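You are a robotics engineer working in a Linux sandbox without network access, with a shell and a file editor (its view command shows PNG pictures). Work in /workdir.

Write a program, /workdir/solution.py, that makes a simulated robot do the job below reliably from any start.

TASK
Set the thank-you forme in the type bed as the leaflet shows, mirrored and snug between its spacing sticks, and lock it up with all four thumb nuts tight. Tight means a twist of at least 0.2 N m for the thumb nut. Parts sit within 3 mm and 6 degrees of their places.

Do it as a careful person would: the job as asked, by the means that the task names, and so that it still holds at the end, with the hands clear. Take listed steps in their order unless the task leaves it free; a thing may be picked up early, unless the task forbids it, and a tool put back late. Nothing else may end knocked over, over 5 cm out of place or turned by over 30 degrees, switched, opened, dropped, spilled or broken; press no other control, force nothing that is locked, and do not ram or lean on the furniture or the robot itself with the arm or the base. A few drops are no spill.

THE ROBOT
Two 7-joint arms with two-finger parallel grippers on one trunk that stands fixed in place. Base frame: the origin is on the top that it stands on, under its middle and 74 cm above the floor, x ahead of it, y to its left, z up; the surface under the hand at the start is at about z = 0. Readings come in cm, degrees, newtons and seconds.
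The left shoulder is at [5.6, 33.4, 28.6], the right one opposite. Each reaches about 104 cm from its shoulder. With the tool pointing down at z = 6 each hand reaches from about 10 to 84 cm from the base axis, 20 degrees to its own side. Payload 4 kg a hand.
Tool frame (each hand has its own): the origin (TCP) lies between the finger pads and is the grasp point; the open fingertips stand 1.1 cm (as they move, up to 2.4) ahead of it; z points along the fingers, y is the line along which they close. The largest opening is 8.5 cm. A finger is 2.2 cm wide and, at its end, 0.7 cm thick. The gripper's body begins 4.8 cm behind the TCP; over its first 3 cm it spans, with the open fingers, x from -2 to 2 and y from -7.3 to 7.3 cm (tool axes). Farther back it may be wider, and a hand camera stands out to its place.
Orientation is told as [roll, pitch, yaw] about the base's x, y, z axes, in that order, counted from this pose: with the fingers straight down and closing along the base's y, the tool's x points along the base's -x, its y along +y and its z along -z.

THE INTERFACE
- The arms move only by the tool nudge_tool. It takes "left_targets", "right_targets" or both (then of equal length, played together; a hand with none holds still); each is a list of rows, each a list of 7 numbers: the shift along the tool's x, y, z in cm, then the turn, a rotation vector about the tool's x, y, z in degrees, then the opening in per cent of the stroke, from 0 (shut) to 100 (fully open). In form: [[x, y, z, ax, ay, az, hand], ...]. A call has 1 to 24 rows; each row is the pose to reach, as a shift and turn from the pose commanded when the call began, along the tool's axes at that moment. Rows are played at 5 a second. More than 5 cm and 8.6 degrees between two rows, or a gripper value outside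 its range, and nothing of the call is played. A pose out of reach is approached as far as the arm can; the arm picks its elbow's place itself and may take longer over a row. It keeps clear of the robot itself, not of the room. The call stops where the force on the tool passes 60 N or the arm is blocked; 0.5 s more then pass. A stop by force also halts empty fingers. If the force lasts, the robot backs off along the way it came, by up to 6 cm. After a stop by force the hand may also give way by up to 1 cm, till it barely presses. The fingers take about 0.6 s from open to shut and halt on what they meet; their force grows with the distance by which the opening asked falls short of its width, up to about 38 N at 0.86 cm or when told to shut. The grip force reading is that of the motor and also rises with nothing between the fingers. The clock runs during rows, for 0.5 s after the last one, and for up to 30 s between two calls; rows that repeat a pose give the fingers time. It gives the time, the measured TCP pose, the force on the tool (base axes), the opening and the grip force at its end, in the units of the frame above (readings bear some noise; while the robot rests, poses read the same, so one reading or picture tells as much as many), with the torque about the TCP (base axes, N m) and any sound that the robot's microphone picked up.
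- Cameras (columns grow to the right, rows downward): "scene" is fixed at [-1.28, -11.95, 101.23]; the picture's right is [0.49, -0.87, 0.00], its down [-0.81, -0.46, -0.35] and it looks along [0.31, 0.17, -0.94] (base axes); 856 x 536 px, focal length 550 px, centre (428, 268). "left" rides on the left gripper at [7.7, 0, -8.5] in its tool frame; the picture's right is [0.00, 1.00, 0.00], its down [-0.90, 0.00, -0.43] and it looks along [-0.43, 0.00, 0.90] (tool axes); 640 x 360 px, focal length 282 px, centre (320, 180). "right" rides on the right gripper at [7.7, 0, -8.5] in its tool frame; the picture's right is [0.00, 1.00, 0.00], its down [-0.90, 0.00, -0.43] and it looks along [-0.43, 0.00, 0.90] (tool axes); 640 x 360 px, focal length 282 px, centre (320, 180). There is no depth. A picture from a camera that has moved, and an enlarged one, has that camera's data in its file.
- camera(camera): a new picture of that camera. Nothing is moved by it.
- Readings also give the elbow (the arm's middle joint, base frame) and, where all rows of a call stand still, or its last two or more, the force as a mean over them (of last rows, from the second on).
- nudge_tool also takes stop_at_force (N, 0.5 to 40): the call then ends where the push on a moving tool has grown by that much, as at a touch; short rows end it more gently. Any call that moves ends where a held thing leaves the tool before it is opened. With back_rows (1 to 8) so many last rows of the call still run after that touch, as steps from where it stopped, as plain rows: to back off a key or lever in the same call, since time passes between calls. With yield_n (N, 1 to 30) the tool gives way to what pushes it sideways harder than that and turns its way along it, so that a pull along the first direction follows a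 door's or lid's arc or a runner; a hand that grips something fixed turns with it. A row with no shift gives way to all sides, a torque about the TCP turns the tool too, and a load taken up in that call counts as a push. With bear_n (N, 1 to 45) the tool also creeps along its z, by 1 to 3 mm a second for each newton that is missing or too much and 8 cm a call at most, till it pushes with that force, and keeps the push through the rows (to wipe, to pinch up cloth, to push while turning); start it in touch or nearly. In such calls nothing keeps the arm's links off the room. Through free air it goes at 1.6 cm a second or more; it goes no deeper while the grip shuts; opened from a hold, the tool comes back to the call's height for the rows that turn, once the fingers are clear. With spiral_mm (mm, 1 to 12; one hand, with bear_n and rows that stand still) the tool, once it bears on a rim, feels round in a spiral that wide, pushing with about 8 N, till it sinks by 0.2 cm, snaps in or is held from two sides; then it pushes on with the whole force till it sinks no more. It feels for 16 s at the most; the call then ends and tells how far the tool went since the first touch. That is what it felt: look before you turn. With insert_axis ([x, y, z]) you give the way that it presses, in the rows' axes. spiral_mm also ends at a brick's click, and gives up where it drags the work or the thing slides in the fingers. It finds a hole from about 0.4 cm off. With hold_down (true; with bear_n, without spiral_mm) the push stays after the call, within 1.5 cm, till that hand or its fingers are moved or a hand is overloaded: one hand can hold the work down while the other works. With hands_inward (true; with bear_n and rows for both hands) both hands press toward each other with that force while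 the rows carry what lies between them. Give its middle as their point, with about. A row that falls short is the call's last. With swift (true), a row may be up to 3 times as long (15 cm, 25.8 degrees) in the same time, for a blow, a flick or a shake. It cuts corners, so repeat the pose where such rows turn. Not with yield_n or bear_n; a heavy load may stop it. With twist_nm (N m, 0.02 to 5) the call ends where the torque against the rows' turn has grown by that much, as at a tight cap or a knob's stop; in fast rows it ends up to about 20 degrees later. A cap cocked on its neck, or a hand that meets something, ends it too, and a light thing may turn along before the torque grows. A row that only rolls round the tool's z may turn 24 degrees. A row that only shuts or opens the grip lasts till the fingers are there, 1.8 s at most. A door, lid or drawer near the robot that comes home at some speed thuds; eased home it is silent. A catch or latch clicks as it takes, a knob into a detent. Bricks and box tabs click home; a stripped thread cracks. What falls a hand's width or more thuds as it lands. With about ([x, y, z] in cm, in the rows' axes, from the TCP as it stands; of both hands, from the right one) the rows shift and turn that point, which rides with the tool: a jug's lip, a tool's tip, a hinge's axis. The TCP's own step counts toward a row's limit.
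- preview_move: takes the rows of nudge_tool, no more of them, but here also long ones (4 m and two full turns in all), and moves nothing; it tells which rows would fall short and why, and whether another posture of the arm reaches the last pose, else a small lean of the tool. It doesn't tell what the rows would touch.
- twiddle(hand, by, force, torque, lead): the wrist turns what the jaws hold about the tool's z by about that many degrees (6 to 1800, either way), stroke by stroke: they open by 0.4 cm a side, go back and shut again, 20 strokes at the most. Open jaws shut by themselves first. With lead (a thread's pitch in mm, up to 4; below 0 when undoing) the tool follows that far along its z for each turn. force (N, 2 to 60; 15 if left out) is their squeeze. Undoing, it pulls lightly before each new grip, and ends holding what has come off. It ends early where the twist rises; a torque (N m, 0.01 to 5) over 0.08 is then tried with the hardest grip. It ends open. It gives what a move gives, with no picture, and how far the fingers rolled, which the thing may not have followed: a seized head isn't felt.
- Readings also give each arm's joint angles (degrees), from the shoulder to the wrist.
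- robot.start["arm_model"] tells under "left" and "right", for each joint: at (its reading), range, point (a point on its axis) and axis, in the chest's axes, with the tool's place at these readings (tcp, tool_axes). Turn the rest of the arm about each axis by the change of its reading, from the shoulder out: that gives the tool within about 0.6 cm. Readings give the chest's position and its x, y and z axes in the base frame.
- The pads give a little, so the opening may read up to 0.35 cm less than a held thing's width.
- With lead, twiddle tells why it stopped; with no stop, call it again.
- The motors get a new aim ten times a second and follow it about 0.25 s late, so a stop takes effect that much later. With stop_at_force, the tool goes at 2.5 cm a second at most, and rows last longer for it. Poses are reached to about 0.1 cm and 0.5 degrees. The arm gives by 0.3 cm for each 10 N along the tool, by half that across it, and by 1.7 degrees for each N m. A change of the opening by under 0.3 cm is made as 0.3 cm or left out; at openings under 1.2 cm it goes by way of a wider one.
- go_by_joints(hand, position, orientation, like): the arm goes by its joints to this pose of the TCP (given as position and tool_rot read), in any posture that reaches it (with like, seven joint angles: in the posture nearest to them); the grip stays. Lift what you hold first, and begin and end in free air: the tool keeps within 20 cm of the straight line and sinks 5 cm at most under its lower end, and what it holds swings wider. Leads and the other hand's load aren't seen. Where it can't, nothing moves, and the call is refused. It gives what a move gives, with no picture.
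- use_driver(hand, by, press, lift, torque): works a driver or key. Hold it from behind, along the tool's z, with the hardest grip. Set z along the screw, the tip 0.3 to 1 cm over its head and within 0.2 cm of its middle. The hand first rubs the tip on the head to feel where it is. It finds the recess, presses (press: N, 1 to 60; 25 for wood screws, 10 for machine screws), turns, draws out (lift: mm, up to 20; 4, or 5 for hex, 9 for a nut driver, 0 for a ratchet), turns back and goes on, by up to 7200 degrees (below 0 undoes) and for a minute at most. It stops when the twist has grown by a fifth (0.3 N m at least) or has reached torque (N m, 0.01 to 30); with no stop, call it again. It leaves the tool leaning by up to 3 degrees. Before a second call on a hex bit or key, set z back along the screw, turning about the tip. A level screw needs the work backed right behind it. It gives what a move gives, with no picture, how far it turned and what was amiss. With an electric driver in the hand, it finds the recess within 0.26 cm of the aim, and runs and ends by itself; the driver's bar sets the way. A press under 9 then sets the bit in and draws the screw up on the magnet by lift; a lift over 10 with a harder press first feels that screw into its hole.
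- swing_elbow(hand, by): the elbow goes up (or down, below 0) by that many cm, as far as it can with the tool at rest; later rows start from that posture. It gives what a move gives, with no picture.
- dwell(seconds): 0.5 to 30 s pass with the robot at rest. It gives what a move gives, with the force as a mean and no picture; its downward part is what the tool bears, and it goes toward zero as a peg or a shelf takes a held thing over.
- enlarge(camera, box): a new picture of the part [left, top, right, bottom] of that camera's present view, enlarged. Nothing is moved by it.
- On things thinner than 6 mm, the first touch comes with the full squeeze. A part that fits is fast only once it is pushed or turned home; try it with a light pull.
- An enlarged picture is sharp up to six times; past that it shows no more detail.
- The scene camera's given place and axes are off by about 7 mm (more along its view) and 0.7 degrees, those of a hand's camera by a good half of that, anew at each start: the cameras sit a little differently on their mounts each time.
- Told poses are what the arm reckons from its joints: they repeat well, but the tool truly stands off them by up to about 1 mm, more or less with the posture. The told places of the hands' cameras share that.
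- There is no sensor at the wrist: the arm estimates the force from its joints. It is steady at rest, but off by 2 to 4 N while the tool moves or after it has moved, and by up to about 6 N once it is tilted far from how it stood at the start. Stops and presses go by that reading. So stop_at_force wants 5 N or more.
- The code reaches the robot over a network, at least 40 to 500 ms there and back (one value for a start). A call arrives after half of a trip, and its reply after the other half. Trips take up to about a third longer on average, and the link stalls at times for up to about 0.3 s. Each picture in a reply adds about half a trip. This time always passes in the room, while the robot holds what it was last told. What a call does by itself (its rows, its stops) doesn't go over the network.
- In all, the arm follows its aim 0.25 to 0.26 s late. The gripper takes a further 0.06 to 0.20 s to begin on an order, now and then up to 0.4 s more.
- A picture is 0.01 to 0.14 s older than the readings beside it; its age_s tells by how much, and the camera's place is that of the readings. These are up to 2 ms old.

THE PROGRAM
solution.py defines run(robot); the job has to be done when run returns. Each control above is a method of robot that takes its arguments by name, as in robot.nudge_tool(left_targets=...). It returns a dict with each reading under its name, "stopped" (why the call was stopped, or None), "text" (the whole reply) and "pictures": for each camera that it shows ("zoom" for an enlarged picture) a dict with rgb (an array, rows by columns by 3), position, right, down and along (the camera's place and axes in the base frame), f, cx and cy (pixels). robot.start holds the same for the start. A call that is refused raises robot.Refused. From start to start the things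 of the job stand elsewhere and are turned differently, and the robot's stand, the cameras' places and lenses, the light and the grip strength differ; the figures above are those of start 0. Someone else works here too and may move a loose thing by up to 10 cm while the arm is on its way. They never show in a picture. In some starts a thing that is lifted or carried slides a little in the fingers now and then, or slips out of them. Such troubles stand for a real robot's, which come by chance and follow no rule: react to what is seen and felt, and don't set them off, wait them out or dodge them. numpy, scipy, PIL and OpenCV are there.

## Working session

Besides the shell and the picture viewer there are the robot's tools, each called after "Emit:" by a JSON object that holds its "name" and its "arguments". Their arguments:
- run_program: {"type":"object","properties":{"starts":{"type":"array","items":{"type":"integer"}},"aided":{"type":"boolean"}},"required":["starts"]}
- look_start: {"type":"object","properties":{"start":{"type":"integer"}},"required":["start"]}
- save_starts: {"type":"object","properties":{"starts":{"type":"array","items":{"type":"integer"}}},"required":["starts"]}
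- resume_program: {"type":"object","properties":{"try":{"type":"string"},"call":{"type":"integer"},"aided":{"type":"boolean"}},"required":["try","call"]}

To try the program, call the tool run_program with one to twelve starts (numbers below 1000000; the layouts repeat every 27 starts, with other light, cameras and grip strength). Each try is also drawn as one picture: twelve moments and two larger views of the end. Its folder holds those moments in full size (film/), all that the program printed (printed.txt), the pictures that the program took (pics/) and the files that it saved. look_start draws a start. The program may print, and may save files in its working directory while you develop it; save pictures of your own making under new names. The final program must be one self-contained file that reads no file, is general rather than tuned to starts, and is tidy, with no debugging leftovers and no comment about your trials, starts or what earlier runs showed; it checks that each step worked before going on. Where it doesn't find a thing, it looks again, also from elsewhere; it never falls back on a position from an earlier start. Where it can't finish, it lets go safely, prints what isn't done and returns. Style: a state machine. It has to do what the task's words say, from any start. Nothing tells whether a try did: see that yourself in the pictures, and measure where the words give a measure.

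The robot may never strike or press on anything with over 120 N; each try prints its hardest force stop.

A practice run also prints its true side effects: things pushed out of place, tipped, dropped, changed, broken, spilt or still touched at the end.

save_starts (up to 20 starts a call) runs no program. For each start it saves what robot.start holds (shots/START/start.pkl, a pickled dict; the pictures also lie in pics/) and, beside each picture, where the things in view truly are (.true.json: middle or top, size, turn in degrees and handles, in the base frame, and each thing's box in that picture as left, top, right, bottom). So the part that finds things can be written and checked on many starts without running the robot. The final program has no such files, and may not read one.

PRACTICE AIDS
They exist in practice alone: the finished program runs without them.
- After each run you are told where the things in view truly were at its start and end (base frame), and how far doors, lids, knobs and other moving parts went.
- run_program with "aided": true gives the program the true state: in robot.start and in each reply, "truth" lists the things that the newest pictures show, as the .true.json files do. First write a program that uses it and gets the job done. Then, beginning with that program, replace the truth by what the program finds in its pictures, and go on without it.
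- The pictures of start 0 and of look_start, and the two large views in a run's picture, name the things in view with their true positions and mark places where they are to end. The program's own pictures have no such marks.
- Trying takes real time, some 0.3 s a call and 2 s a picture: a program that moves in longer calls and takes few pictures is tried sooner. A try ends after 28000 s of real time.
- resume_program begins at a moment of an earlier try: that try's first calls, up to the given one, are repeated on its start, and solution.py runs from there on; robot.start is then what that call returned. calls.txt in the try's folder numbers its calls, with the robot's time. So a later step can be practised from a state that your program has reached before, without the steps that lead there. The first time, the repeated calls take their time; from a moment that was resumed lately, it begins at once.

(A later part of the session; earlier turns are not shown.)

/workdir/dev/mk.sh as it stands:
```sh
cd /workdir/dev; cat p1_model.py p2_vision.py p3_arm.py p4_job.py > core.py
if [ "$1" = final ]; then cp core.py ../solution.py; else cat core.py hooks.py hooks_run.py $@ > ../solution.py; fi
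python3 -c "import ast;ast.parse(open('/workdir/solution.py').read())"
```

```bash
cd /workdir/dev; sh mk.sh final; cmp ../solution.py final_v3.py && echo same; sed -n 420,951p p4_job.py
```

```text
same
    def effort(self, arm, tool):
        """A cost for bringing an arm to a pose from where it is."""
        return 8 * (arm is not self.arm) + abs(arm.stance(tool)[5] - arm.roll) / 30 + arm.strain(tool)

    def handiest(self, ways):
        """The arm and the pose, of those given, that take the least effort."""
        ways = [way for way in ways if works_at(*way)]
        if not ways:
            raise Trouble("no hand reaches there")
        return min(ways, key=lambda way: self.effort(*way))

    def plan(self, thing, options, goals, finish):
        """The cheapest Transfer that takes the thing to the first goal that can be reached, or None."""
        picks, boxes = [], self.boxes(thing.pose)
        for grip in options:
            tool = grip.taking(thing.pose)
            arms = [arm for arm in self.rig.arms if works_at(arm, tool)]
            spare = next((spare for spare in (1.4, 0.9, 0.6, 0.4)
                          if arms and hand_room(tool, grip.width, grip.width + 1.6 * spare, boxes) > 0.05), None)
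            if spare:
                cost = grip.cost + 14 / spare + 60 * norm(tool[:2, 2]) + sum(
                    50 * (tool[:3, 1] @ failed[:3, 1]) ** 2 / (1 + 2 * norm(tool[:3, 3] - failed[:3, 3]))
                    for failed in self.slot.failed_grips)
                picks += [(cost + self.effort(arm, tool), arm, grip, grip.width + spare) for arm in arms]
        for goal in goals if picks else ():
            boxes, best, least = self.boxes(goal), None, np.inf
            alike = [goal] if finish == self.drag else twins(thing.shape, goal)
            for (cost, arm, grip, opening), twin in product(sorted(picks, key=lambda pick: pick[0]), alike):
                tool = grip.tool(twin)
                if (cost < least and works_at(arm, tool) and cost + arm.strain(tool) < least
                        and hand_room(tool, grip.width, grip.width + 2 * SLACK, boxes) > 0.03):
                    best, least = Transfer(arm, grip, opening, twin, finish), cost + arm.strain(tool)
            if best:
                return best
        return None

    def plan_fitting(self, thing):
        """The move that ends with a sort, bar or nut in its slot."""
        shape, goal = thing.shape, self.bed @ self.slot.pose
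        if not thing.upright:
            return None
        if shape is BAR:
            return self.plan(thing, grips(thing, [0.55]), [raised(goal, rise) for rise in (1.05, 1.9)], self.lay_bar)
        if shape is NUT:
            return self.plan(thing, grips(thing, [0.45]), [goal], self.start_nut)
        options = grips(thing, STICK.size[2] + np.array([0.14, 0.4]))
        for grip in options:
            grip.held = grip.held @ shift(-0.2)
        return self.plan(thing, options, [goal], self.slide_sort)

    def plan_entry(self, thing):
        """The move that stands a sort or stick on the plate before its slot."""
        offsets = ([(0.35, 2.1)] if thing.shape is STICK
                   else [(0.3, 1.6), (0.3, 2.5), (0.8, 1.6), (1.8, 1.6), (1.8, 3.9)])
        goals = [self.bed @ self.slot.pose @ shift(*offset) for offset in offsets]
        goals = [goal for goal in goals if self.has_room(thing, [goal])]
        return self.plan(thing, carrying_grips(thing), goals, self.put_down) if goals else None

    def plan_righting(self, thing):
        """The move that gives a tumbled part a quarter turn."""
        goals = islice(self.free_spots(righted(thing)), 160)
        return self.plan(thing, carrying_grips(thing, LARGE_LEANS), goals, self.put_down)

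    def plan_aside(self, thing, onward=lambda thing: True):
        """The move that lays the thing on bare table, where onward has a move for it."""
        def goals():
            spots = islice(self.free_spots(settled(thing)), 400)
            return islice((spot for spot in spots if onward(Thing(thing.shape, spot))), 40)

        return (self.plan(thing, carrying_grips(thing), goals(), self.put_down)
                or self.plan(thing, carrying_grips(thing, LARGE_LEANS, (0, -1, 1)), goals(), self.put_down))

    def plan_drag(self, thing):
        """The move that draws the thing along under the fingertips, to where it can be gripped."""
        def suits(goal):
            return (self.has_room(thing, np.linspace(thing.pose, goal, 10)[1:])
                    and self.plan(Thing(thing.shape, goal), carrying_grips(thing), [goal], None))

        goals = (shift(*step) @ thing.pose for length in (9, 4, 13) for step in circle(length, corners=12))
        return self.plan(thing, touches(thing), filter(suits, goals), self.drag)

    def plan_levelling(self, thing):
        """The move that presses down the high side of a thing that hangs aslant, as a bar cocked on its studs."""
        rise = 2 * (settled(thing).foot - thing.foot)
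        return self.plan(thing, touches(thing), [raised(thing.pose, -rise)], self.drag) if rise > 0.3 else None

    def plan_approach(self, thing):
        """The next move of the thing toward its slot."""
        if not settled(thing).upright:
            onward = self.plan_righting
        else:
            onward = self.plan_fitting if thing.shape in (BAR, NUT) else self.plan_entry
        return onward(thing) or self.plan_aside(thing, onward) or self.plan_drag(thing) or self.plan_levelling(thing)

    # ---- handling

    def let_go(self):
        arm = self.arm
        self.thing.pose = self.transfer.goal
        arm.set_fingers(max(arm.gap, self.transfer.grip.width) + 2 * SLACK)
        arm.line(raised(arm.pose, 0.8), raised(arm.pose, 2.2), raised(arm.pose, CLEAR_HEIGHT))

    def pusher(self, slot, x, y, z, yaw):
        """The tool's pose with the shut fingertips at a place in a stick's slot."""
        return self.bed @ slot.pose @ shift(x, y, z + fingertip(0) - 0.25) @ turn(z=yaw) @ DOWN

    def reach_over(self, slot):
        """Brings a hand over a stick's slot. Returns its turn against the slot."""
        self.arm, tool = self.handiest((arm, self.pusher(slot, 4, 1, 0, yaw))
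                                       for arm in self.rig.arms for yaw in (0, 180)
                                       if all(works_at(arm, self.pusher(slot, x, 2, 0, yaw)) for x in (0, 9)))
        self.arm.opening = STROKE
        yaw = heading(-(inv(self.bed) @ tool)[:, 0])
        self.arm.travel(self.pusher(slot, 0, 1, CLEAR_HEIGHT, yaw))
        self.look_at_bed()
        return yaw

    def push_home(self, slot, offset, yaw):
        """Pushes a stick up to the line above it and along to the side fence, where the fingers have room."""
        arm = self.arm
        end, side = STICK.size[:2] / 2 + 1.12
        x, y = np.maximum(offset, 0) + 0.55
        arm.set_fingers(0)
        for start, stop in (((0, side + y), (0, side - SNUG)), ((end + x, 0.7), (end - SNUG, 0.7))):
            start, stop = (self.pusher(slot, *place, 0, yaw) for place in (start, stop))
            if hand_room(start, 0, 0, self.boxes(start)) > 0:
                if arm.line(raised(start, 3.5)) or arm.feel(start):
                    raise Trouble("the fingers met something on their way down")
                if arm.feel(stop, stop, stop, start, step=0.3):
                    arm.line(start)
                arm.line(raised(start, 3.5))
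        arm.line(self.pusher(slot, 0, 0, CLEAR_HEIGHT, yaw), step=3)
        arm.set_fingers(STROKE)

    def thread_on(self):
        """Lowers the held part over the tips of its studs."""
        arm, shape, grip = self.arm, self.thing.shape, self.transfer.grip
        goal = self.placed(self.slot)
        if shape is NUT:
            goal.pose = goal.pose @ turn(z=heading((inv(goal.pose) @ arm.pose @ grip.held)[:, 0]))
        touch = raised(grip.tool(goal.pose), STUD_Z - goal.foot)
        arm.feel(raised(touch, 0.35))
        arm.feel(raised(touch, -0.55), step=0.15)
        if arm.pose[2, 3] > touch[2, 3] - 0.3:
            arm.feel_round()
        if arm.pose[2, 3] > touch[2, 3] - 0.3 or apart(arm.pose, touch) > 0.5:
            raise Trouble(f"the {shape.name} did not go onto its stud")

    def reach_round_nut(self):
        """Lowers the open fingers round the nut on its stud, with room to turn it. Returns the tool's pose."""
        loose = Thing(NUT, raised(self.bed @ self.slot.pose, THREAD))
        ways = product(self.rig.arms, [grip.tool(loose.pose) for grip in grips(loose, [0.3])])
        arm, tool = self.handiest((arm, tool) for arm, tool in ways if arm.reaches(tool @ turn(z=LAST_PULL)))
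        self.arm, arm.opening = arm, NUT.size[0] + 1
        arm.travel(raised(tool, CLEAR_HEIGHT))
        place = inv(self.bed) @ tool
        self.look_at_bed()
        tool = self.bed @ place
        if arm.line(raised(tool, 2)) or arm.feel(tool):
            raise Trouble("the fingers met something on their way down")
        return tool

    def leave_nut(self):
        self.arm.line(raised(self.arm.pose, 2.5))
        self.arm.opening = STROKE
        self.arm.line(raised(self.arm.pose, CLEAR_HEIGHT - 2.5))

    # ---- states

    def find_bed(self):
        """Looks for the bed from where the hands are, then from the free room between their places at the start."""
        for arm in self.rig.arms:
            self.bed = find_bed(arm.look())
            if self.bed is not None:
                return self.find_leaflet
        middle = np.mean([self.rig.robot.start[f"{arm.name}_position"][1] for arm in self.rig.arms])
        for bearing, arm, yaw in product((0, 25, -20, 50), self.rig.arms, (60, 100)):
            tool = (shift(*arm.shoulder[:2], 34) @ turn(z=-arm.side * bearing) @ shift(30)
                    @ turn(z=-arm.side * (yaw - bearing / 2)) @ turn(y=-12) @ DOWN)
            if abs(tool[1, 3] - middle) < 27:
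                arm.fly(tool)
                self.bed = find_bed(arm.look())
                if self.bed is not None:
                    return self.find_leaflet
        raise Trouble("the bed is not to be seen")

    def find_leaflet(self):
        """Locates the leaflet with the scene camera, and once more with the arms out of its view."""
        for _ in range(2):
            view = View(self.rig.call("camera", camera="scene")["pictures"]["scene"])
            self.leaflet = find_leaflet([view], self.bed)
            self.rig.learn_room(self.bed, *self.leaflet)
            for arm in self.rig.arms:
                arm.park()
        return self.calibrate

    def calibrate(self):
        """Finds how each camera sits on its mount, and how it sees the table, from views of the bed."""
        for self.arm in self.rig.arms[::-1]:
            arm, middle = self.arm, apply(self.bed, BED_MIDDLE)
            facing = shift(*middle) @ turn(z=heading(middle - arm.shoulder))
            rolls = np.array([-135, -80, -25, 25, 80, 135]) * (1 if arm.roll < 0 else -1)
            views = []
            for roll, aside, height in zip(rolls, (8, -8, 8, -8, 8, -8), (20, 10, 20, 10, 10, 20)):
                poses = [facing @ turn(y=-lean) @ turn(z=180 + roll) @ shift(2, y, height) @ DOWN
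                         for lean in (0, 8, -8, 16, -16) for y in (aside, -aside, 0)]
                pose = next(filter(arm.reaches, poses), None)
                if pose is not None:
                    arm.travel(pose)
                    views.append(arm.look(apply(self.bed, BED_MIDDLE + 1.1 * BED.corners)))
            x, quality = fit_edges(
                BED, views, lambda x, view: inv(view.pose @ motion(x[6:])) @ self.bed @ motion(x),
                (2, 2, 0.01, 0.02, 0.02, 5, 0.4, 0.4, 0.6, 0.4, 0.4, 0.4), 1.5)
            if len(views) < 3 or quality < GOOD_FIT:
                raise Trouble("the cameras could not be calibrated on the bed")
            self.bed = self.bed @ motion(x * (1, 1, 0, 0, 0, 1, *[0] * 6))
            arm.mount_error = arm.mount_error @ motion(x[6:])
            rim = apply(self.bed, BED_MIDDLE + (BED.edges[:, 0] - BED_MIDDLE) * (1.25, 1.25, 0))
            colours = np.vstack([sample(view.log_colour, view.project(rim)[None])[0][view.shows(rim)]
                                 for view in views])
            arm.table_colour = np.median(colours - colours[:, 1:2], axis=0)
        self.rig.learn_room(self.bed, *self.leaflet)
        return self.find_case if self.leaflet[1] > 0.8 else self.study_leaflet

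    def study_leaflet(self):
        """Locates the leaflet with the hand cameras, when much of it is hidden from the scene camera."""
        views = []
        for x in (25, 8, -9):
            with suppress(Trouble):
                self.look_at(apply(self.bed, (x, -8, 4)), 34)
                views.append(self.arm.look())
        if views:
            self.leaflet = max(self.leaflet, find_leaflet(views, self.bed), key=lambda found: found[1])
            self.rig.learn_room(self.bed, *self.leaflet)
        return self.find_case

    def find_case(self):
        """Locates the type case, and reads the sorts in it."""
        for spot in [SURVEY[0], *circle(8, SURVEY[0], corners=4), *SURVEY[1:]]:
            self.remember(self.scan(apply(self.bed, (*spot, 0)), 34, 24, False)[1])
            if self.case:
                self.remember(self.scan(self.case.pose[:3, 3], 34, 16, True)[1])
                break
        return self.survey

    def survey(self):
        """Notes where the other parts lie."""
        for spot in SURVEY[1:]:
            self.remember(self.scan(apply(self.bed, (*spot, 0)), 34, 30, False)[1])
        return self.next_step

    def next_step(self):
        """Turns to the first step of the leaflet that is not done."""
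        self.thing = None
        self.slot = next((slot for slot in self.slots if not slot.done), self.slots[-1])
        if any(slot.doubted for slot in self.slots) and not any(self.in_bed(thing.pose) for thing in self.things):
            return self.inspect
        if self.slot.done:
            return self.review
        self.slot.tries += 1
        if self.slot.tries > MOST_TRIES:
            return self.finish
        return self.spin_down if self.slot.filled else self.choose

    def choose(self):
        """Settles on the part to move for the present slot, and on its move."""
        slot, goal = self.slot, self.bed @ self.slot.pose
        candidates = sorted((thing for thing in self.things if thing.shape is slot.shape),
                            key=lambda thing: apart(thing.pose, goal) - 20 * self.in_bed(thing.pose, 2))
        for self.thing in candidates:
            if self.sits_in(slot, self.thing):
                return self.accept
        for self.thing in self.things:
            if self.in_bed(self.thing.pose, 1) and (self.jammed or self.thing.shape is not slot.shape):
                self.transfer = self.plan_aside(self.thing)
                if self.transfer:
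                    return self.approach
        if self.jammed:
            return self.tamp
        self.thing = None
        for self.thing in candidates:
            ready = self.before_slot(self.thing)
            if ready or slot.shape.name == "O":
                self.thing.pose = goal @ motion(deviation(slot.shape, self.thing.pose, goal))
            if ready and slot.shape is STICK:
                return self.push_stick
            self.transfer = ready and self.plan_fitting(self.thing) or self.plan_approach(self.thing)
            if self.transfer:
                return self.approach
        fellows = [thing for thing in self.things if thing.shape.kind == slot.shape.kind]
        return self.lose(slot.shape, (self.thing or next(iter(fellows), self.placed(slot))).pose)

    def search(self):
        """Looks for a missing part: where it was lost, then over the case and the whole table."""
        shape, place = self.missing
        if self.in_bed(shift(*place), 3):
            self.overlook_bed()
        aside = apply(turn(z=140 * self.slot.tries), (5, 0, 0))
        spots = [place] + [apply(self.bed, (*spot, 0)) + aside for spot in SURVEY + [BED_MIDDLE[:2]]]
        if shape.kind == "sort" and self.case:
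            spots += [apply(self.case.pose, (*quarter, 0)) for quarter in rectangle(*CASE.size[:2] / 2)]
        for spot in sorted(spots, key=lambda spot: norm(spot - place)):
            view, seen = self.scan(spot, 30, 18 if shape.kind == "sort" else 25, shape.kind == "sort")
            fresh = [thing for thing in seen[::-1] if thing.shape is shape and self.is_new(thing)]
            self.remember(thing for thing in seen if thing not in fresh and (thing.shape.glyph or self.is_new(thing)))
            patches = view.blobs(shape.kind, 2, self.known(shape.kind) + fresh) if view else []
            strays = [pose for pose, length, _ in patches
                      if 0.4 * shape.size.max() < length < shape.size.max() + 4 and self.on_table(pose)]
            for pose in [thing.pose for thing in fresh] + sorted(strays, key=lambda pose: norm(pose[:3, 3] - spot)):
                if self.lacks(shape):
                    with suppress(Trouble):
                        self.remember(filter(None, [self.examine(shape, pose)]))
            if not self.lacks(shape):
                return self.next_step
        self.slot.tries += 3
        return self.next_step

    def approach(self):
        """Brings the hand over the thing and takes a last close look at it."""
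        thing, grip = self.thing, self.transfer.grip
        arm = self.arm = self.transfer.arm
        arm.opening = self.transfer.opening
        tool = grip.taking(thing.pose)
        self.slot.failed_grips.append(tool)
        arm.travel(raised(tool, CLEAR_HEIGHT))
        self.slot.failed_grips.pop()
        if self.in_bed(thing.pose):
            self.look_at_bed()
        arm.line(raised(tool, HOVER_HEIGHT))
        seen = self.see_again(arm.look(thing.surroundings()), thing)
        if seen:
            change, thing.pose = between(thing.pose, seen.pose), seen.pose
            if norm(change[:3]) < 0.5 and norm(change[3:]) < 5:
                return self.drag if self.transfer.finish == self.drag else self.pick
        arm.line(raised(tool, CLEAR_HEIGHT))
        return self.next_step if seen else self.lose(thing.shape, thing.pose)

    def pick(self):
        """Grips the thing."""
        arm, thing, grip = self.arm, self.thing, self.transfer.grip
        tool = grip.taking(thing.pose)
        self.slot.failed_grips.append(tool)
        if arm.feel(raised(tool, 2.2), tool):
            raise Trouble("the fingers met something on their way down")
        arm.set_fingers(0)
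        if abs(arm.gap - grip.width) > (0.35 if thing.upright and not grip.cant else 0.6):
            arm.set_fingers(self.transfer.opening)
            raise Trouble(f"the fingers did not close squarely on the {thing.shape.name}")
        self.slot.failed_grips.pop()
        grip.held = shift(*between(arm.pose, tool)[:3] * (1, 0, 1)) @ grip.held
        return self.slide_sort if self.transfer.finish == self.slide_sort else self.carry

    def carry(self):
        """Takes the thing over its goal, clear of all that stands on the way."""
        arm, shape, grip = self.arm, self.thing.shape, self.transfer.grip
        here, goal = Thing(shape, arm.pose @ grip.held), Thing(shape, self.transfer.goal)
        arm.load = apply(grip.held, shape.corners)
        stopped = arm.line(raised(arm.pose, max(0, CARRY_HEIGHT - here.foot)), step=1.2)
        if stopped:
            raise Trouble(stopped)
        arm.travel(raised(grip.tool(goal.pose), CARRY_HEIGHT - goal.foot), step=2.5)
        self.measure_hold()
        if self.in_bed(goal.pose):
            place = inv(self.bed) @ goal.pose
            self.look_at_bed()
            self.transfer.goal = self.bed @ place
        return self.transfer.finish

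    def put_down(self):
        self.arm.feel(raised(self.transfer.grip.tool(self.transfer.goal), -0.06))
        self.let_go()
        return self.next_step

    def drag(self):
        """Moves the thing toward its goal under the shut fingertips, and has it looked for there."""
        start, end = (raised(self.transfer.grip.tool(pose), -0.25) for pose in (self.thing.pose, self.transfer.goal))
        self.arm.set_fingers(0)
        self.arm.line(raised(start, 1))
        self.arm.line(start, start, end, step=1, stop_at_force=3 * TOUCH)
        self.arm.line(raised(self.arm.pose, 3))
        self.arm.set_fingers(STROKE)
        self.arm.line(raised(self.arm.pose, CLEAR_HEIGHT - 3))
        return self.lose(self.thing.shape, self.transfer.goal)

    def slide_sort(self):
        """Sets the sort against its neighbour and the stick above its line, with a light push."""
        goal = self.transfer.goal = self.bed @ self.slot.pose
        ahead = between(goal, self.thing.pose)[1]
        way = [self.thing.pose @ shift(z=0.12), goal @ shift(0.25, ahead, 0.12), goal @ shift(0.25, 0.1, 0.08),
               goal @ shift(-SNUG, 0.05, 0.06), goal @ shift(-SNUG, -SNUG, 0.05), goal @ shift(-SNUG / 2, -SNUG / 2)]
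        self.arm.feel(*map(self.transfer.grip.tool, way))
        self.let_go()
        return self.check

    def push_stick(self):
        """Pushes the stick that lies before its slot into it."""
        yaw = self.reach_over(self.slot)
        seen = self.see_again(self.arm.look(self.thing.surroundings()), self.thing)
        if seen is None or not self.before_slot(seen):
            return self.lose(STICK, self.thing.pose)
        self.push_home(self.slot, deviation(STICK, seen.pose, self.bed @ self.slot.pose)[:2], yaw)
        return self.check

    def tamp(self):
        """Closes the forme up at each stick, after a lock bar has found no room beside it."""
        self.thing, self.jammed = None, False
        for slot in self.slots:
            if slot.shape is STICK and slot.filled:
                self.push_home(slot, (0.35, 0.6), self.reach_over(slot))
        self.doubt_forme()
        return self.next_step

    def lay_bar(self):
        """Threads the bar onto its studs as far as the fingers have room, and lets it slide home."""
        arm = self.arm
        self.thread_on()
        arm.feel(raised(arm.pose, self.transfer.grip.tool(self.transfer.goal)[2, 3] - arm.pose[2, 3]), step=0.2)
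        self.transfer.goal = self.bed @ self.slot.pose
        self.let_go()
        return self.check

    def start_nut(self):
        """Sets the nut on its stud, down to where the thread begins."""
        self.thread_on()
        self.let_go()
        return self.check

    def spin_down(self):
        """Spins the nut down its thread until it is seated on the bar."""
        tool = self.reach_round_nut()
        arm = self.arm
        for _ in range(5):
            report = self.rig.call("twiddle", hand=arm.name, by=1800, lead=1, torque=SEATED)["stopped"] or ""
            arm.opening = arm.gap
            if report:
                break
            arm.feel(shift(*tool[:3, 3]) @ turn(z=heading(-arm.pose[:, 0])) @ DOWN)
        self.slot.seated = "torque asked" in report
        self.leave_nut()
        return self.tighten

    def tighten(self):
        """Gives the nut a last pull with the hardest grip. A weak grip takes it farther by turning very slowly."""
        self.reach_round_nut()
        arm = self.arm
        try:
            arm.set_fingers(0)
            if arm.holding:
                weakness = max(0.0, FIRM_GRIP - float(arm.reading("gripper_force")))
                stopped = arm.twist(LAST_PULL, TIGHT, calls=1 + int(1.5 * weakness))
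                self.slot.tight = "torque grew" in stopped if stopped else self.slot.seated
        finally:
            arm.set_fingers(NUT.size[0] + 1)
        self.leave_nut()
        return self.check

    def check(self):
        """Sees whether the part sits in its slot."""
        slot = self.slot
        if self.look_at_bed() and self.sits_in(slot, self.look_at_slot(slot)):
            return self.accept
        self.overlook_bed()
        if self.sits_in(slot, self.look_at_slot(slot)):
            return self.accept
        slot.filled = slot.tight = False
        self.jammed = slot.shape is BAR
        return self.lose(slot.shape, self.bed @ slot.pose)

    def accept(self):
        """Books the part as placed. The forme is looked over when its last stick is in."""
        self.slot.filled, self.jammed = True, False
        self.things = [thing for thing in self.things if thing is not self.thing]
        if self.slot.shape is STICK and all(slot.done for slot in self.slots if slot.shape is STICK):
            self.doubt_forme()
        return self.next_step

    def inspect(self):
        """Looks from above whether the bed and the parts in doubt are still in their places."""
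        self.overlook_bed()
        for slot in filter(lambda slot: slot.doubted, self.slots):
            seen = self.look_twice(slot)
            slot.doubted, slot.filled = False, self.sits_in(slot, seen)
            if seen is None:
                return self.lose(slot.shape, self.bed @ slot.pose)
            if not slot.filled:
                self.remember([seen])
                break
        return self.next_step

    def review(self):
        """Sees whether each sort of the locked forme is still in its place."""
        self.overlook_bed()
        sorts = [slot for slot in self.slots if slot.shape.kind == "sort"]
        for slot in [slot for slot in sorts if not self.sits_in(slot, self.look_twice(slot))]:
            slot.filled = False
        return self.finish

    def recover(self):
        """Puts back what the hand still holds, or else frees the hand and has the part looked for."""
        arm = self.arm
        self.rig.call("dwell", seconds=1)
        if arm.holding:
            goals = (goal for goal in chain([self.thing.pose], self.free_spots(self.thing))
                     if works_at(arm, self.transfer.grip.tool(goal)))
            self.transfer.goal, self.transfer.finish = next(goals, self.thing.pose), self.put_down
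            return self.carry
        place = arm.pose if arm.opening == 0 or self.thing is None else self.thing.pose
        arm.line(raised(arm.pose, max(0, 12 - arm.pose[2, 3])))
        arm.set_fingers(STROKE)
        if self.slot is None:
            return self.find_bed
        if self.in_bed(place, 6):
            self.doubt_forme()
        if self.thing:
            return self.lose(self.thing.shape, place)
        return self.inspect if self.hemmed_in else self.next_step

    def finish(self):
        """Sets down what is still held and takes both hands away, open."""
        if self.arm.holding:
            self.arm.feel(raised(self.arm.pose, -CARRY_HEIGHT - 1))
            self.let_go()
        for arm in (self.arm, self.arm.other):
            if not arm.parked:
                arm.line(raised(arm.pose, max(0, 12 - arm.pose[2, 3])))
                arm.opening = STROKE
                arm.park()
        return None


def run(robot):
    Job(robot).run()
```

```bash
cd /workdir/dev; cat p1_model.py; cat x14.py; cat x10.py; cat hooks_run.py
```

```text
"""Sets the thank-you forme in the type bed and locks it up.

The hand cameras are calibrated on the bed. The parts are then found by colour and glyph and
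put in one by one in the leaflet's order. Lengths are in cm, angles in degrees, and poses are
4 x 4 matrices. The bed's frame lies on the table under the inner corner of its two fences,
with x along the lines of type and y from the head of the forme to its foot.
"""
from contextlib import suppress
from dataclasses import dataclass, field
from itertools import chain, islice, product

import cv2
import numpy as np
from numpy.linalg import inv, norm
from scipy.ndimage import gaussian_filter1d
from scipy.spatial.transform import Rotation


class Trouble(Exception):
    """A step did not go as planned."""


# ---------------------------------------------------------------- poses

def shift(x=0.0, y=0.0, z=0.0):
    pose = np.eye(4)
    pose[:3, 3] = x, y, z
    return pose


def turn(x=0.0, y=0.0, z=0.0):
    pose = np.eye(4)
    pose[:3, :3] = cv2.Rodrigues(np.radians([float(x), float(y), float(z)]))[0]
    return pose


def motion(six):
    return shift(*six[:3]) @ turn(*six[3:6])


def moved(pose, six):
    """The pose shifted, and turned about its own origin, along the base's axes."""
    return shift(*pose[:3, 3]) @ motion(six) @ shift(*-pose[:3, 3]) @ pose


def raised(pose, height):
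    return shift(z=height) @ pose


def between(a, b):
    """The shift and rotation vector from pose a to pose b, in a's axes."""
    step = inv(a) @ b
    return np.r_[step[:3, 3], Rotation.from_matrix(step[:3, :3]).as_rotvec(degrees=True)]


def apply(pose, points):
    return np.asarray(points, float) @ pose[:3, :3].T + pose[:3, 3]


def unit(vector):
    return vector / (norm(vector) + 1e-12)


def heading(vector):
    return np.degrees(np.arctan2(vector[1], vector[0]))


def wrap(angle):
    return (angle + 180) % 360 - 180


def apart(a, b):
    """The level distance between two poses."""
    return norm(a[:2, 3] - b[:2, 3])


def box_distance(points, pose, size):
    """Signed distances of points from a box."""
    out = np.abs(apply(inv(pose), points)) - np.asarray(size) / 2
    return norm(np.maximum(out, 0), axis=-1) + np.minimum(out.max(axis=-1), 0)


def levels(points, boxes):
    """The top of the highest upright box under each point, or else the table."""
    top = np.zeros(np.shape(points)[:-1])
    for pose, size in boxes:
        over = np.all(np.abs(apply(inv(pose), points)[..., :2]) < np.divide(size[:2], 2) - 0.15, axis=-1)
        top = np.maximum(top, over * (pose[2, 3] + size[2] / 2))
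    return top


# ---------------------------------------------------------------- the parts

PLATE_Z, FENCE_Z, STUD_Z, CASE_Z = 1.0, 2.19, 3.5, 0.5
BED_X, BED_Y, FENCE = 18.6, 16.085, 1.385
BED_MIDDLE = np.array([(BED_X - FENCE) / 2, (BED_Y - FENCE) / 2, PLATE_Z])
STUDS = [(16.81, 2.1), (16.81, 8.5), (9.71, 14.26), (3.31, 14.26)]
BAR_HOLES = [(-3.2, 1.2), (3.2, 1.2)]
SORT_DEPTH, SORT_HEIGHT, RELIEF = 3.4, 2.3, 0.3
NUT_RIM = 0.27        # the middle of a nut's knurled rim, over the middle of the nut
LINES = [["T", "H", "A", "N", "K"], ["heart", "Y", "O", "U", "heart"]]

# Each sort's width, and its glyph's outline and counter as x,y pairs in tenths of a millimetre.
GLYPHS = {
    "T": (2.3, "-99,-149 99,-149 99,-60 56,-60 56,-91 38,-91 38,89 55,89 55,149 -55,149 -55,89 "
               "-38,89 -38,-91 -56,-91 -56,-60 -99,-60"),
    "H": (2.8, "-123,-149 -8,-149 -8,-89 -23,-89 -23,-27 23,-27 23,-89 8,-89 8,-149 123,-149 "
               "123,-89 108,-89 108,89 123,89 123,149 8,149 8,89 23,89 23,23 -23,23 -23,89 -8,89 "
               "-8,149 -123,149 -123,89 -108,89 -108,-89 -123,-89"),
    "A": (2.7, "-54,-149 55,-149 106,89 119,89 119,149 1,149 1,89 19,89 14,53 -31,53 -36,89 "
               "-17,89 -17,149 -119,149 -119,89 -106,89|-9,-66 -24,13 7,13"),
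    "N": (2.5, "-108,-149 -24,-149 43,12 43,-89 32,-89 32,-149 108,-149 108,-89 95,-89 95,149 "
               "31,149 -43,-30 -43,89 -32,89 -32,149 -108,149 -108,89 -96,89 -96,-89 -108,-89"),
    "K": (2.6, "-113,-149 -7,-149 -7,-89 -20,-89 -20,-32 25,-89 9,-89 9,-149 113,-149 113,-89 "
               "99,-89 51,-32 101,89 113,89 113,149 39,149 -7,28 -20,45 -20,89 -7,89 -7,149 "
               "-113,149 -113,89 -99,89 -99,-89 -113,-89"),
    "Y": (2.95, "-131,-149 2,-149 2,-89 -9,-89 14,-32 36,-89 26,-89 26,-149 131,-149 131,-89 "
                "117,-89 49,46 49,89 66,89 66,149 -65,149 -65,89 -48,89 -48,46 -118,-89 -131,-89"),
    "O": (2.4, "0,-150 32,-145 60,-131 82,-104 96,-68 103,-24 103,24 96,68 82,104 60,131 32,145 "
               "0,150 -32,145 -60,131 -82,104 -96,68 -103,24 -103,-24 -96,-68 -82,-104 -60,-131 "
               "-32,-145|0,-85 -14,-79 -20,-62 -20,62 -14,79 0,85 14,79 20,62 20,-62 14,-79"),
    "U": (3.25, "-146,-149 -3,-149 -3,-89 -18,-89 -18,68 -10,82 6,86 22,82 30,68 30,-89 14,-89 "
                "14,-149 146,-149 146,-89 127,-89 126,56 114,97 94,123 57,142 0,149 -50,143 "
                "-90,125 -113,97 -126,56 -127,-89 -146,-89"),
    "E": (2.2, "-93,-149 92,-149 92,-37 33,-37 33,-92 -3,-92 -3,-24 22,-24 22,17 -3,17 -3,87 "
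               "33,87 33,28 92,28 92,149 -93,149 -93,89 -80,89 -80,-89 -93,-89"),
    "R": (3.05, "-136,-149 47,-149 78,-141 104,-121 119,-89 120,-48 109,-15 80,10 106,21 118,49 "
                "119,89 135,89 135,149 26,149 23,38 11,24 -19,20 -19,89 3,89 3,149 -136,149 "
                "-136,89 -119,89 -119,-89 -136,-89|-20,-91 -20,-24 8,-24 22,-36 22,-80 10,-91"),
    "heart": (2.15, "0,-66 19,-87 42,-95 65,-89 83,-73 92,-44 89,-22 78,-1 17,64 0,96 -17,64 "
                    "-78,-1 -89,-22 -92,-44 -83,-73 -65,-89 -42,-95 -19,-87"),
}

# Weights on log R, G, B whose sum falls on leaving a surface of that colour.
RED, BLUE, BRASS = (1, -1, 0), (-1, 0, 1), (0, 1, -1)
WOOD, DARK, STEEL = (-0.3, 1.6, -1), (0, -1, 0), (-1, 0, 1)


def rectangle(x, y):
    return np.array([(-x, -y), (x, -y), (x, y), (-x, y)]) / 2


def circle(radius, centre=(0, 0), corners=20):
    angles = np.arange(corners) * 2 * np.pi / corners
    return np.c_[np.cos(angles), np.sin(angles)] * radius / np.cos(np.pi / corners) + centre


def edge(a, b, face, other_face, outward, contrast, pitch):
    """Sample rows of an edge that shows when just one of its two faces is toward the camera."""
    a, b = np.array(a, float), np.array(b, float)
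    count = max(1, round(norm(b - a) / pitch))
    return [(a + (b - a) * (k + 0.5) / count, (b - a) / norm(b - a), face, other_face, outward,
             contrast) for k in range(count)]


def walls(outline):
    """The ends and the outward normal of each side of an anticlockwise outline."""
    return [(a, b, np.array([b[1] - a[1], a[0] - b[0], 0]) / norm(b - a))
            for a, b in zip(outline, np.roll(outline, -1, axis=0))]


def prism(outline, low, high, contrast, pitch, uprights=True):
    """The edges that can make up the silhouette of an extruded outline."""
    up = np.array([0, 0, 1.0])
    rows, sides = [], walls(outline)
    for k, (a, b, wall) in enumerate(sides):
        rows += edge((*a, high), (*b, high), up, wall, wall + up, contrast, pitch)
        rows += edge((*a, low), (*b, low), -up, wall, wall - up, contrast, pitch)
        if uprights:
            before = sides[k - 1][2]
            rows += edge((*a, low), (*a, high), before, wall, before + wall, contrast, pitch)
    return rows


def hole(centre, radius, z):
    return [row for a, b, wall in walls(circle(radius, centre))
            for row in edge((*a, z), (*b, z), (0, 0, z), (0, 0, 0), wall, (-1, 0, 0), 1)]


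def solid(outline, low, high):
    return np.array([(*corner, z) for corner in outline for z in (low, high)])


@dataclass(eq=False)
class Shape:
    """A kind of part, with the edges to fit in pictures and the convex pieces of its own colour."""
    name: str
    kind: str
    size: np.ndarray
    edges: np.ndarray
    solids: tuple = ()
    glyph: tuple = ()

    def __post_init__(self):
        self.size, self.edges = np.array(self.size, float), np.array(self.edges, float)
        self.corners = np.array(list(product((-0.5, 0.5), repeat=3))) * self.size
        self.solids = self.solids or (self.corners,)
        lattice = np.array(list(product(*(np.linspace(-side / 2, side / 2, 2 + int(side)) for side in self.size))))
        self.body = np.vstack(self.solids) if self.kind == "nut" else lattice
        self.boxes = [self.size - (0, 0, 2 * RELIEF), self.size - (0.3, 0.4, 0)] if self.glyph else [self.size]


def sort_shape(name):
    width, text = GLYPHS[name]
    glyph = tuple(np.array([pair.split(",") for pair in ring.split()], float) / 100
                  for ring in text.split("|"))
    top = SORT_HEIGHT / 2
    block = rectangle(width, SORT_DEPTH), -top, top - RELIEF
    rows = prism(*block, WOOD, 0.25)
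    for ring in glyph:
        rows += prism(ring, top - RELIEF, top, RED if name == "heart" else DARK, 0.15, False)
    return Shape(name, "sort", (width, SORT_DEPTH, SORT_HEIGHT), rows, (solid(*block),), glyph)


def bed_shape():
    size = np.array([BED_X + FENCE, BED_Y + FENCE, 2 * PLATE_Z])
    rows = []
    for a, b, wall in walls(rectangle(*size[:2]) + BED_MIDDLE[:2]):
        z = FENCE_Z if wall.sum() < 0 else PLATE_Z
        rows += edge((*a, z), (*b, z), (0, 0, 1), (0, 0, 0), wall, STEEL, 0.4)
    return Shape("bed", "bed", size, rows)


BED = bed_shape()
SORTS = {name: sort_shape(name) for name in GLYPHS}
STICK = Shape("spacing stick", "stick", (13, 1.2, 1.4),
              prism(rectangle(13, 1.2), -0.7, 0.7, BLUE, 0.15))
BAR = Shape("lock bar", "bar", (10.4, 5, 1.3),
            prism(rectangle(10.4, 5), -0.65, 0.65, RED, 0.3)
            + [row for centre in BAR_HOLES for row in hole(centre, 0.33, 0.65)])
NUT = Shape("thumb nut", "nut", (2.5, 2.5, 1.6),
            prism(circle(1.265, corners=48), -0.26, 0.78, BRASS, 0.3) + hole((0, 0), 0.283, 0.8),
            (solid(circle(1.25), -0.26, 0.8), solid(circle(0.69), -0.8, -0.26)))
CASE = Shape("type case", "case", (26.4, 23.4, 2 * CASE_Z), prism(rectangle(26.4, 23.4), 0, 1.3, RED, 0.6))

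# The leaflet leans back on its stand. The middles of its pictures are given from the middle of its foot.
LEAFLET_SIZE, LEAFLET_LEAN = (42, 29.7), 30
LEAFLET_PICTURES = [*product((-15, -5, 5, 15), [0], (13, 21.8)), (-10, 0, 4.8), (10, 0, 4.8)]

# The bed's fences, studs and plate and the case's floor and rim, as boxes: pose, size.
BED_BOXES = [(shift(BED_MIDDLE[0], -FENCE / 2), (BED.size[0], FENCE, 2 * FENCE_Z)),
             (shift(-FENCE / 2, BED_MIDDLE[1]), (FENCE, BED.size[1], 2 * FENCE_Z)),
             *((shift(*stud), (0.6, 0.6, 2 * STUD_Z)) for stud in STUDS),
             (shift(*BED_MIDDLE[:2]), BED.size)]
CASE_BOXES = [(shift(), CASE.size), *((shift(x), (0.6, 23.4, 2.8)) for x in (-12.9, 12.9)),
              *((shift(0, y), (26.4, 0.6, 2.8)) for y in (-11.4, 11.4))]


@dataclass(eq=False)
class Thing:
    shape: Shape
    pose: np.ndarray
    quality: float = 0.0

    @property
    def foot(self):
        """The level of its lowest point."""
        return apply(self.pose, self.shape.body)[:, 2].min()

    @property
    def upright(self):
        return self.pose[2, 2] > 0.999

    def surroundings(self):
        return apply(self.pose, self.shape.corners * (1 + 1.6 / self.shape.size))


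@dataclass(eq=False)
class Slot:
    """A part's place in the bed's frame."""
    label: str
    shape: Shape
    pose: np.ndarray
    filled: bool = False
    seated: bool = False
    tight: bool = False
    doubted: bool = False
    tries: int = 0
    failed_grips: list = field(default_factory=list)

    @property
    def done(self):
        return self.filled and (self.tight or self.shape is not NUT)


def leaflet_slots():
    """The places of all parts, in the order of the leaflet's steps."""
    slots, y = [], 0.0
    for number, line in enumerate(LINES + [[]], 1):
        slots.append(Slot(f"spacing stick {number}", STICK,
                          shift(*(STICK.size / 2 + (0, y, PLATE_Z)))))
        x, y = 0.0, y + STICK.size[1]
        for name in line:
            shape = SORTS[name]
            slots.append(Slot(f"{name} in line {number}", shape,
                              shift(*(shape.size / 2 + (x, y, PLATE_Z)))))
            x += shape.size[0]
        y += SORT_DEPTH
    for label, studs, yaw in (("side", STUDS[:2], -90), ("foot", STUDS[2:], 0)):
        over_studs = shift(*np.mean(studs, axis=0), PLATE_Z + BAR.size[2] / 2)
        slots.append(Slot(f"{label} lock bar", BAR,
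                          over_studs @ turn(z=yaw) @ shift(y=-BAR_HOLES[0][1])))
    for number, stud in enumerate(STUDS, 1):
        slots.append(Slot(f"thumb nut {number}", NUT,
                          shift(*stud, PLATE_Z + BAR.size[2] + NUT.size[2] / 2)))
    return slots


# ---------------------------------------------------------------- the hand

DOWN = turn(y=180)
CAMERA = shift(7.7, 0, -8.5) @ turn(y=-25.5) @ turn(z=90)
PICTURE, FOCAL = np.array([640, 360]), 282
STROKE = 8.5


def fingertip(gap):
    """How far the fingertips stand ahead of the TCP at this opening."""
    return np.sqrt(5.75 ** 2 - (gap / 2 - 0.55) ** 2) - 3.32


def finger_hulls(gap):
    """Corner points of the convex pieces of both fingers, in the tool's frame."""
    y, z = gap / 2, fingertip(gap)
    pieces = [[(1.1, y, z), (1.1, y + 0.75, z), (1.1, y, z - 3.8), (1.1, y + 0.75, z - 3.8)],
              [(0.8, y + 0.7, z - 1.6), (1.4, y, z - 3.8), (1.4, y + 2.6, z - 3.8)],
              [(2, y, z - 3.8), (2, y + 2.8, z - 3.8), (2, 0, -6), (2, 7.3, -6)]]
    return [np.array([(front * x, side * y, z) for x, y, z in piece for front in (-1, 1)])
            for piece in pieces for side in (-1, 1)]


def finger_points(gap):
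    """Points on the outsides of both fingers, which thicken toward the hand, in the tool's frame."""
    return [(x, side * (gap / 2 + out), fingertip(gap) - up)
            for x in np.linspace(-1.2, 1.2, 6) for side in (-1, 1)
            for out, up in [(0, 0)] + [(0.72 + 0.45 * up, up) for up in np.arange(0, 3.1, 0.25)]]



_ph=Job.push_home
def _ph2(self,slot,offset,yaw):
    end,side=STICK.size[:2]/2+1.12; x,y=np.maximum(offset,0)+0.55; s=self.pusher(slot,end+x,0.7,0,yaw)
    _log('PUSH',np.round(offset,2),'room %.2f'%hand_room(s,0,0,self.boxes(s)))
    return _ph(self,slot,offset,yaw)
Job.push_home=_ph2
_ns=Job.next_step
Job.next_step=lambda self: self.finish if _N[0]>260 or self.slots[1].filled else _ns(self)

_travel=Arm.travel
def _travel2(self,goal,step=4.5):
    try: return _travel(self,goal,step)
    except Trouble as e:
        if 'short' in str(e):
            r=self.rig.readings
            _log('SHORT',self.name,'goal',_p(goal),self.stance(goal).round(2).tolist(),'at',_p(self.pose),self.stance(self.pose).round(2).tolist(),'err',between(self.pose,goal).round(2).tolist(),'clear %.1f'%self.clearance(goal),'q',r[self.name+'_joint angles'],'elbow',r[self.name+'_elbow'])
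            _log('TEXT',r['text'][:700].replace('\n',' | '))
            _N[0]+=1; _log('PREVIEW',self.rig.robot.preview_move(**self.rows([goal]))['text'][:700].replace('\n',' | '))
        raise
Arm.travel=_travel2
_T0=_time.time(); _EXAM=[]; _INJECT=[0]; _SKIP=[False]
def print(*a): _log('PRINT',*a)
def _snapshot(j,name):
    L=lambda a:None if a is None else np.asarray(a).tolist()
    return dict(state=name,bed=L(j.bed),case=j.case and L(j.case.pose),arm=j.arm.name,arms=[(a.opening,a.parked,L(a.mount_error),L(a.table_colour)) for a in j.rig.arms],
        slots=[(bool(s.filled),bool(s.tight),bool(s.doubted)) for s in j.slots],slot=j.slot and j.slots.index(j.slot),things=[(t.shape.name,L(t.pose)) for t in j.things],
        missing=j.missing and (j.missing[0].name,L(j.missing[1])),jammed=bool(j.jammed),leaflet=(L(j.leaflet[0]),float(j.leaflet[1])))
def _restore(j,s,look=True):
    A=lambda a:None if a is None else np.array(a)
    SH={x.name:x for x in [*SORTS.values(),STICK,BAR,NUT]}
    j.bed=A(s['bed']); j.case=s['case'] and Thing(CASE,A(s['case'])); j.arm=j.rig.arms[s['arm']=='right']
    j.leaflet=(A(s['leaflet'][0]),s['leaflet'][1]); j.rig.learn_room(j.bed,*j.leaflet)
    for a,(o,p,m,c) in zip(j.rig.arms,s['arms']): a.opening,a.parked,a.mount_error,a.table_colour=o,p,A(m),A(c)
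    for x,v in zip(j.slots,s['slots']): x.filled,x.tight,x.doubted=v
    j.slot=None if s['slot'] is None else j.slots[s['slot']]; j.things=[Thing(SH[n],A(p)) for n,p in s['things']]
    j.missing=s['missing'] and (SH[s['missing'][0]],A(s['missing'][1])); j.jammed=s['jammed']
    def first():
        for spot in SURVEY[1:4]: j.scan(apply(j.bed,(*spot,0)),34,30,False)
        del j.find_bed
        return getattr(j,s['state'])
    j.find_bed=first
_RESUME=None
def _dump():
    _pickle.dump(_VIEWS,open('views.pkl','wb')); _pickle.dump(_SNAP,open('snap.pkl','wb')); _pickle.dump(_EXAM,open('exam.pkl','wb'))
_carry=Job.carry; _DROPPED=set(); _RNG=[None]
def _carry2(self):
    rng=_RNG[0]
    if self.slot not in _DROPPED and self.in_bed(self.transfer.goal):
        _DROPPED.add(self.slot)
        if rng.random()<_INJECT[0]:
            arm,shape,grip=self.arm,self.thing.shape,self.transfer.grip; goal=Thing(shape,self.transfer.goal)
            arm.load=apply(grip.held,shape.corners); arm.line(raised(arm.pose,CARRY_HEIGHT-self.thing.foot),step=1.2)
            way=arm.route(raised(grip.tool(goal.pose),CARRY_HEIGHT-goal.foot)); poses=[p for a,b in zip(way,way[1:]) for p in arm.sweep(a,b,2.5)]
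            u=min(1,rng.uniform(0,1.15)); arm.play(poses[:max(1,int(u*len(poses)))])
            tumble=rng.random()<0.5 and shape is not BAR and not self.in_bed(arm.pose,3)
            if tumble:
                for a in (50,-50,40,-40):
                    p=raised(arm.pose@(turn(x=a) if shape is STICK else turn(y=a)),1.5)
                    if arm.reaches(p,2): arm.fly(p); break
            arm.set_fingers(grip.width+1.2); self.rig.call('dwell',seconds=0.5); arm.set_fingers(0)
            _log('INJECTED',self.slot.label,'u%.2f'%u,'tumble',tumble,'bed',(inv(self.bed)@arm.pose)[:2,3].round(1))
            raise Trouble('injected drop')
    return _carry(self)
Job.carry=_carry2
_tighten=Job.spin_down
def _tighten2(self):
    if not _SKIP[0]: return _tighten(self)
    self.slot.tight=True
    return self.accept
Job.spin_down=_tighten2
def _wrap(name):
    f=getattr(Job,name)
    def g(self,*a,**k):
        _log('STATE',name,self.slot.label if self.slot else '','#%d real %.0f'%(_N[0],_time.time()-_T0))
        _STATE[0]=name
        if name in('choose','search','survey','inspect'): _SNAP[_N[0]]=_snapshot(self,name)
        if name=='accept': _dump()
        if _time.time()-_T0>_LIMIT: raise RuntimeError('development time limit')
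        r=f(self,*a,**k)
        if name=='study_leaflet': _log(' leaflet',_p(self.leaflet[0]),self.leaflet[1])
        if name=='calibrate':
            _log(' leaflet',_p(self.leaflet[0]),self.leaflet[1]); _log(' bed',_p(self.bed),*[(between(np.eye(4),a.mount_error).round(2).tolist(),a.table_colour.round(2)) for a in self.rig.arms])
        if name in('survey','search'):
            _log(' case',self.case and _p(self.case.pose),'found',sorted(t.shape.name[-5:] for t in self.things))
            for t in self.things:
                if name=='survey' or t.shape is self.missing[0]: _log('  thing',_t(t))
        if name=='choose' and r==self.approach:
            t=self.transfer; _log(' plan',self.thing.shape.name,t.arm.name,t.finish.__name__,'cost %.0f w%.1f open %.1f'%(t.grip.cost,t.grip.width,t.opening),_p(t.grip.taking(self.thing.pose)),'->',_p(t.goal),'lean',_p(t.grip.tool(t.goal))[-6:])
        return r
    g.__name__=name; setattr(Job,name,g)
_LIMIT=4200
for _n in 'find_bed find_leaflet calibrate study_leaflet find_case survey choose search approach pick carry put_down drag slide_sort push_stick tamp lay_bar start_nut spin_down tighten check accept inspect review recover finish'.split():
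    _wrap(_n)
_fe=fit_edges
def fit_edges(shape,views,lp,spread,reach):
    import sys
    x,q=_fe(shape,views,lp,spread,reach); f=sys._getframe(1); names=[]
    while f and len(names)<5: names.append(f.f_code.co_name); f=f.f_back
    who=[n for n in names if n in('measure_hold','calibrate','look_at_bed','look_at_slot')]
    if who and not (who[0]=='look_at_bed' and reach>1 and q<0.6): _log('  fit',who[0],shape.name,np.round(x,2).tolist(),'q%.2f'%q)
    return x,q
_sa=Job.see_again
def _sa2(self,view,thing):
    r=_sa(self,view,thing); _log(' seen',r and _t(r)); return r
Job.see_again=_sa2
_mh=Job.measure_hold
def _mh2(self):
    _mh(self); _log(' hold',_t(Thing(self.thing.shape,self.arm.pose@self.transfer.grip.held)))
Job.measure_hold=_mh2
def _wrap_sil(name):
    f=getattr(Silhouettes,name)
    def g(self,pose):
        t0=_time.time(); r=f(self,pose); j=_JOB[0]
        _log(' silhouette',name,[v.n for v in self.views],'from',_p(pose),'->',_t(r),'up',r.pose[2,:3].round(2),'%.0fs'%(_time.time()-t0))
        _EXAM.append(dict(how=name,shape=self.shape.name,pose=pose,views=[v.n for v in self.views],known=[(t.shape.name,t.pose) for t in j.known()],supports=self.supports,result=r.pose,q=r.quality,truth=_TRUTH[0]))
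        return r
    setattr(Silhouettes,name,g)
_wrap_sil('near'); _wrap_sil('anywhere')
def _setup(robot): pass
def run(robot):
    job=_JOB[0]=Job(robot)
    _RNG[0]=np.random.default_rng(int(abs(sum(robot.start['left_position']))*100)+int(_T0)//3600)
    _setup(robot)
    if _RESUME: _restore(job,_RESUME)
    try: job.run()
    except Exception: _log(_tb.format_exc())
    if job.bed is not None: _log('BED',job.bed[0,3],job.bed[1,3],heading(job.bed[:,0]))
    _log('END real %.0f'%(_time.time()-_T0))
    _dump()
```

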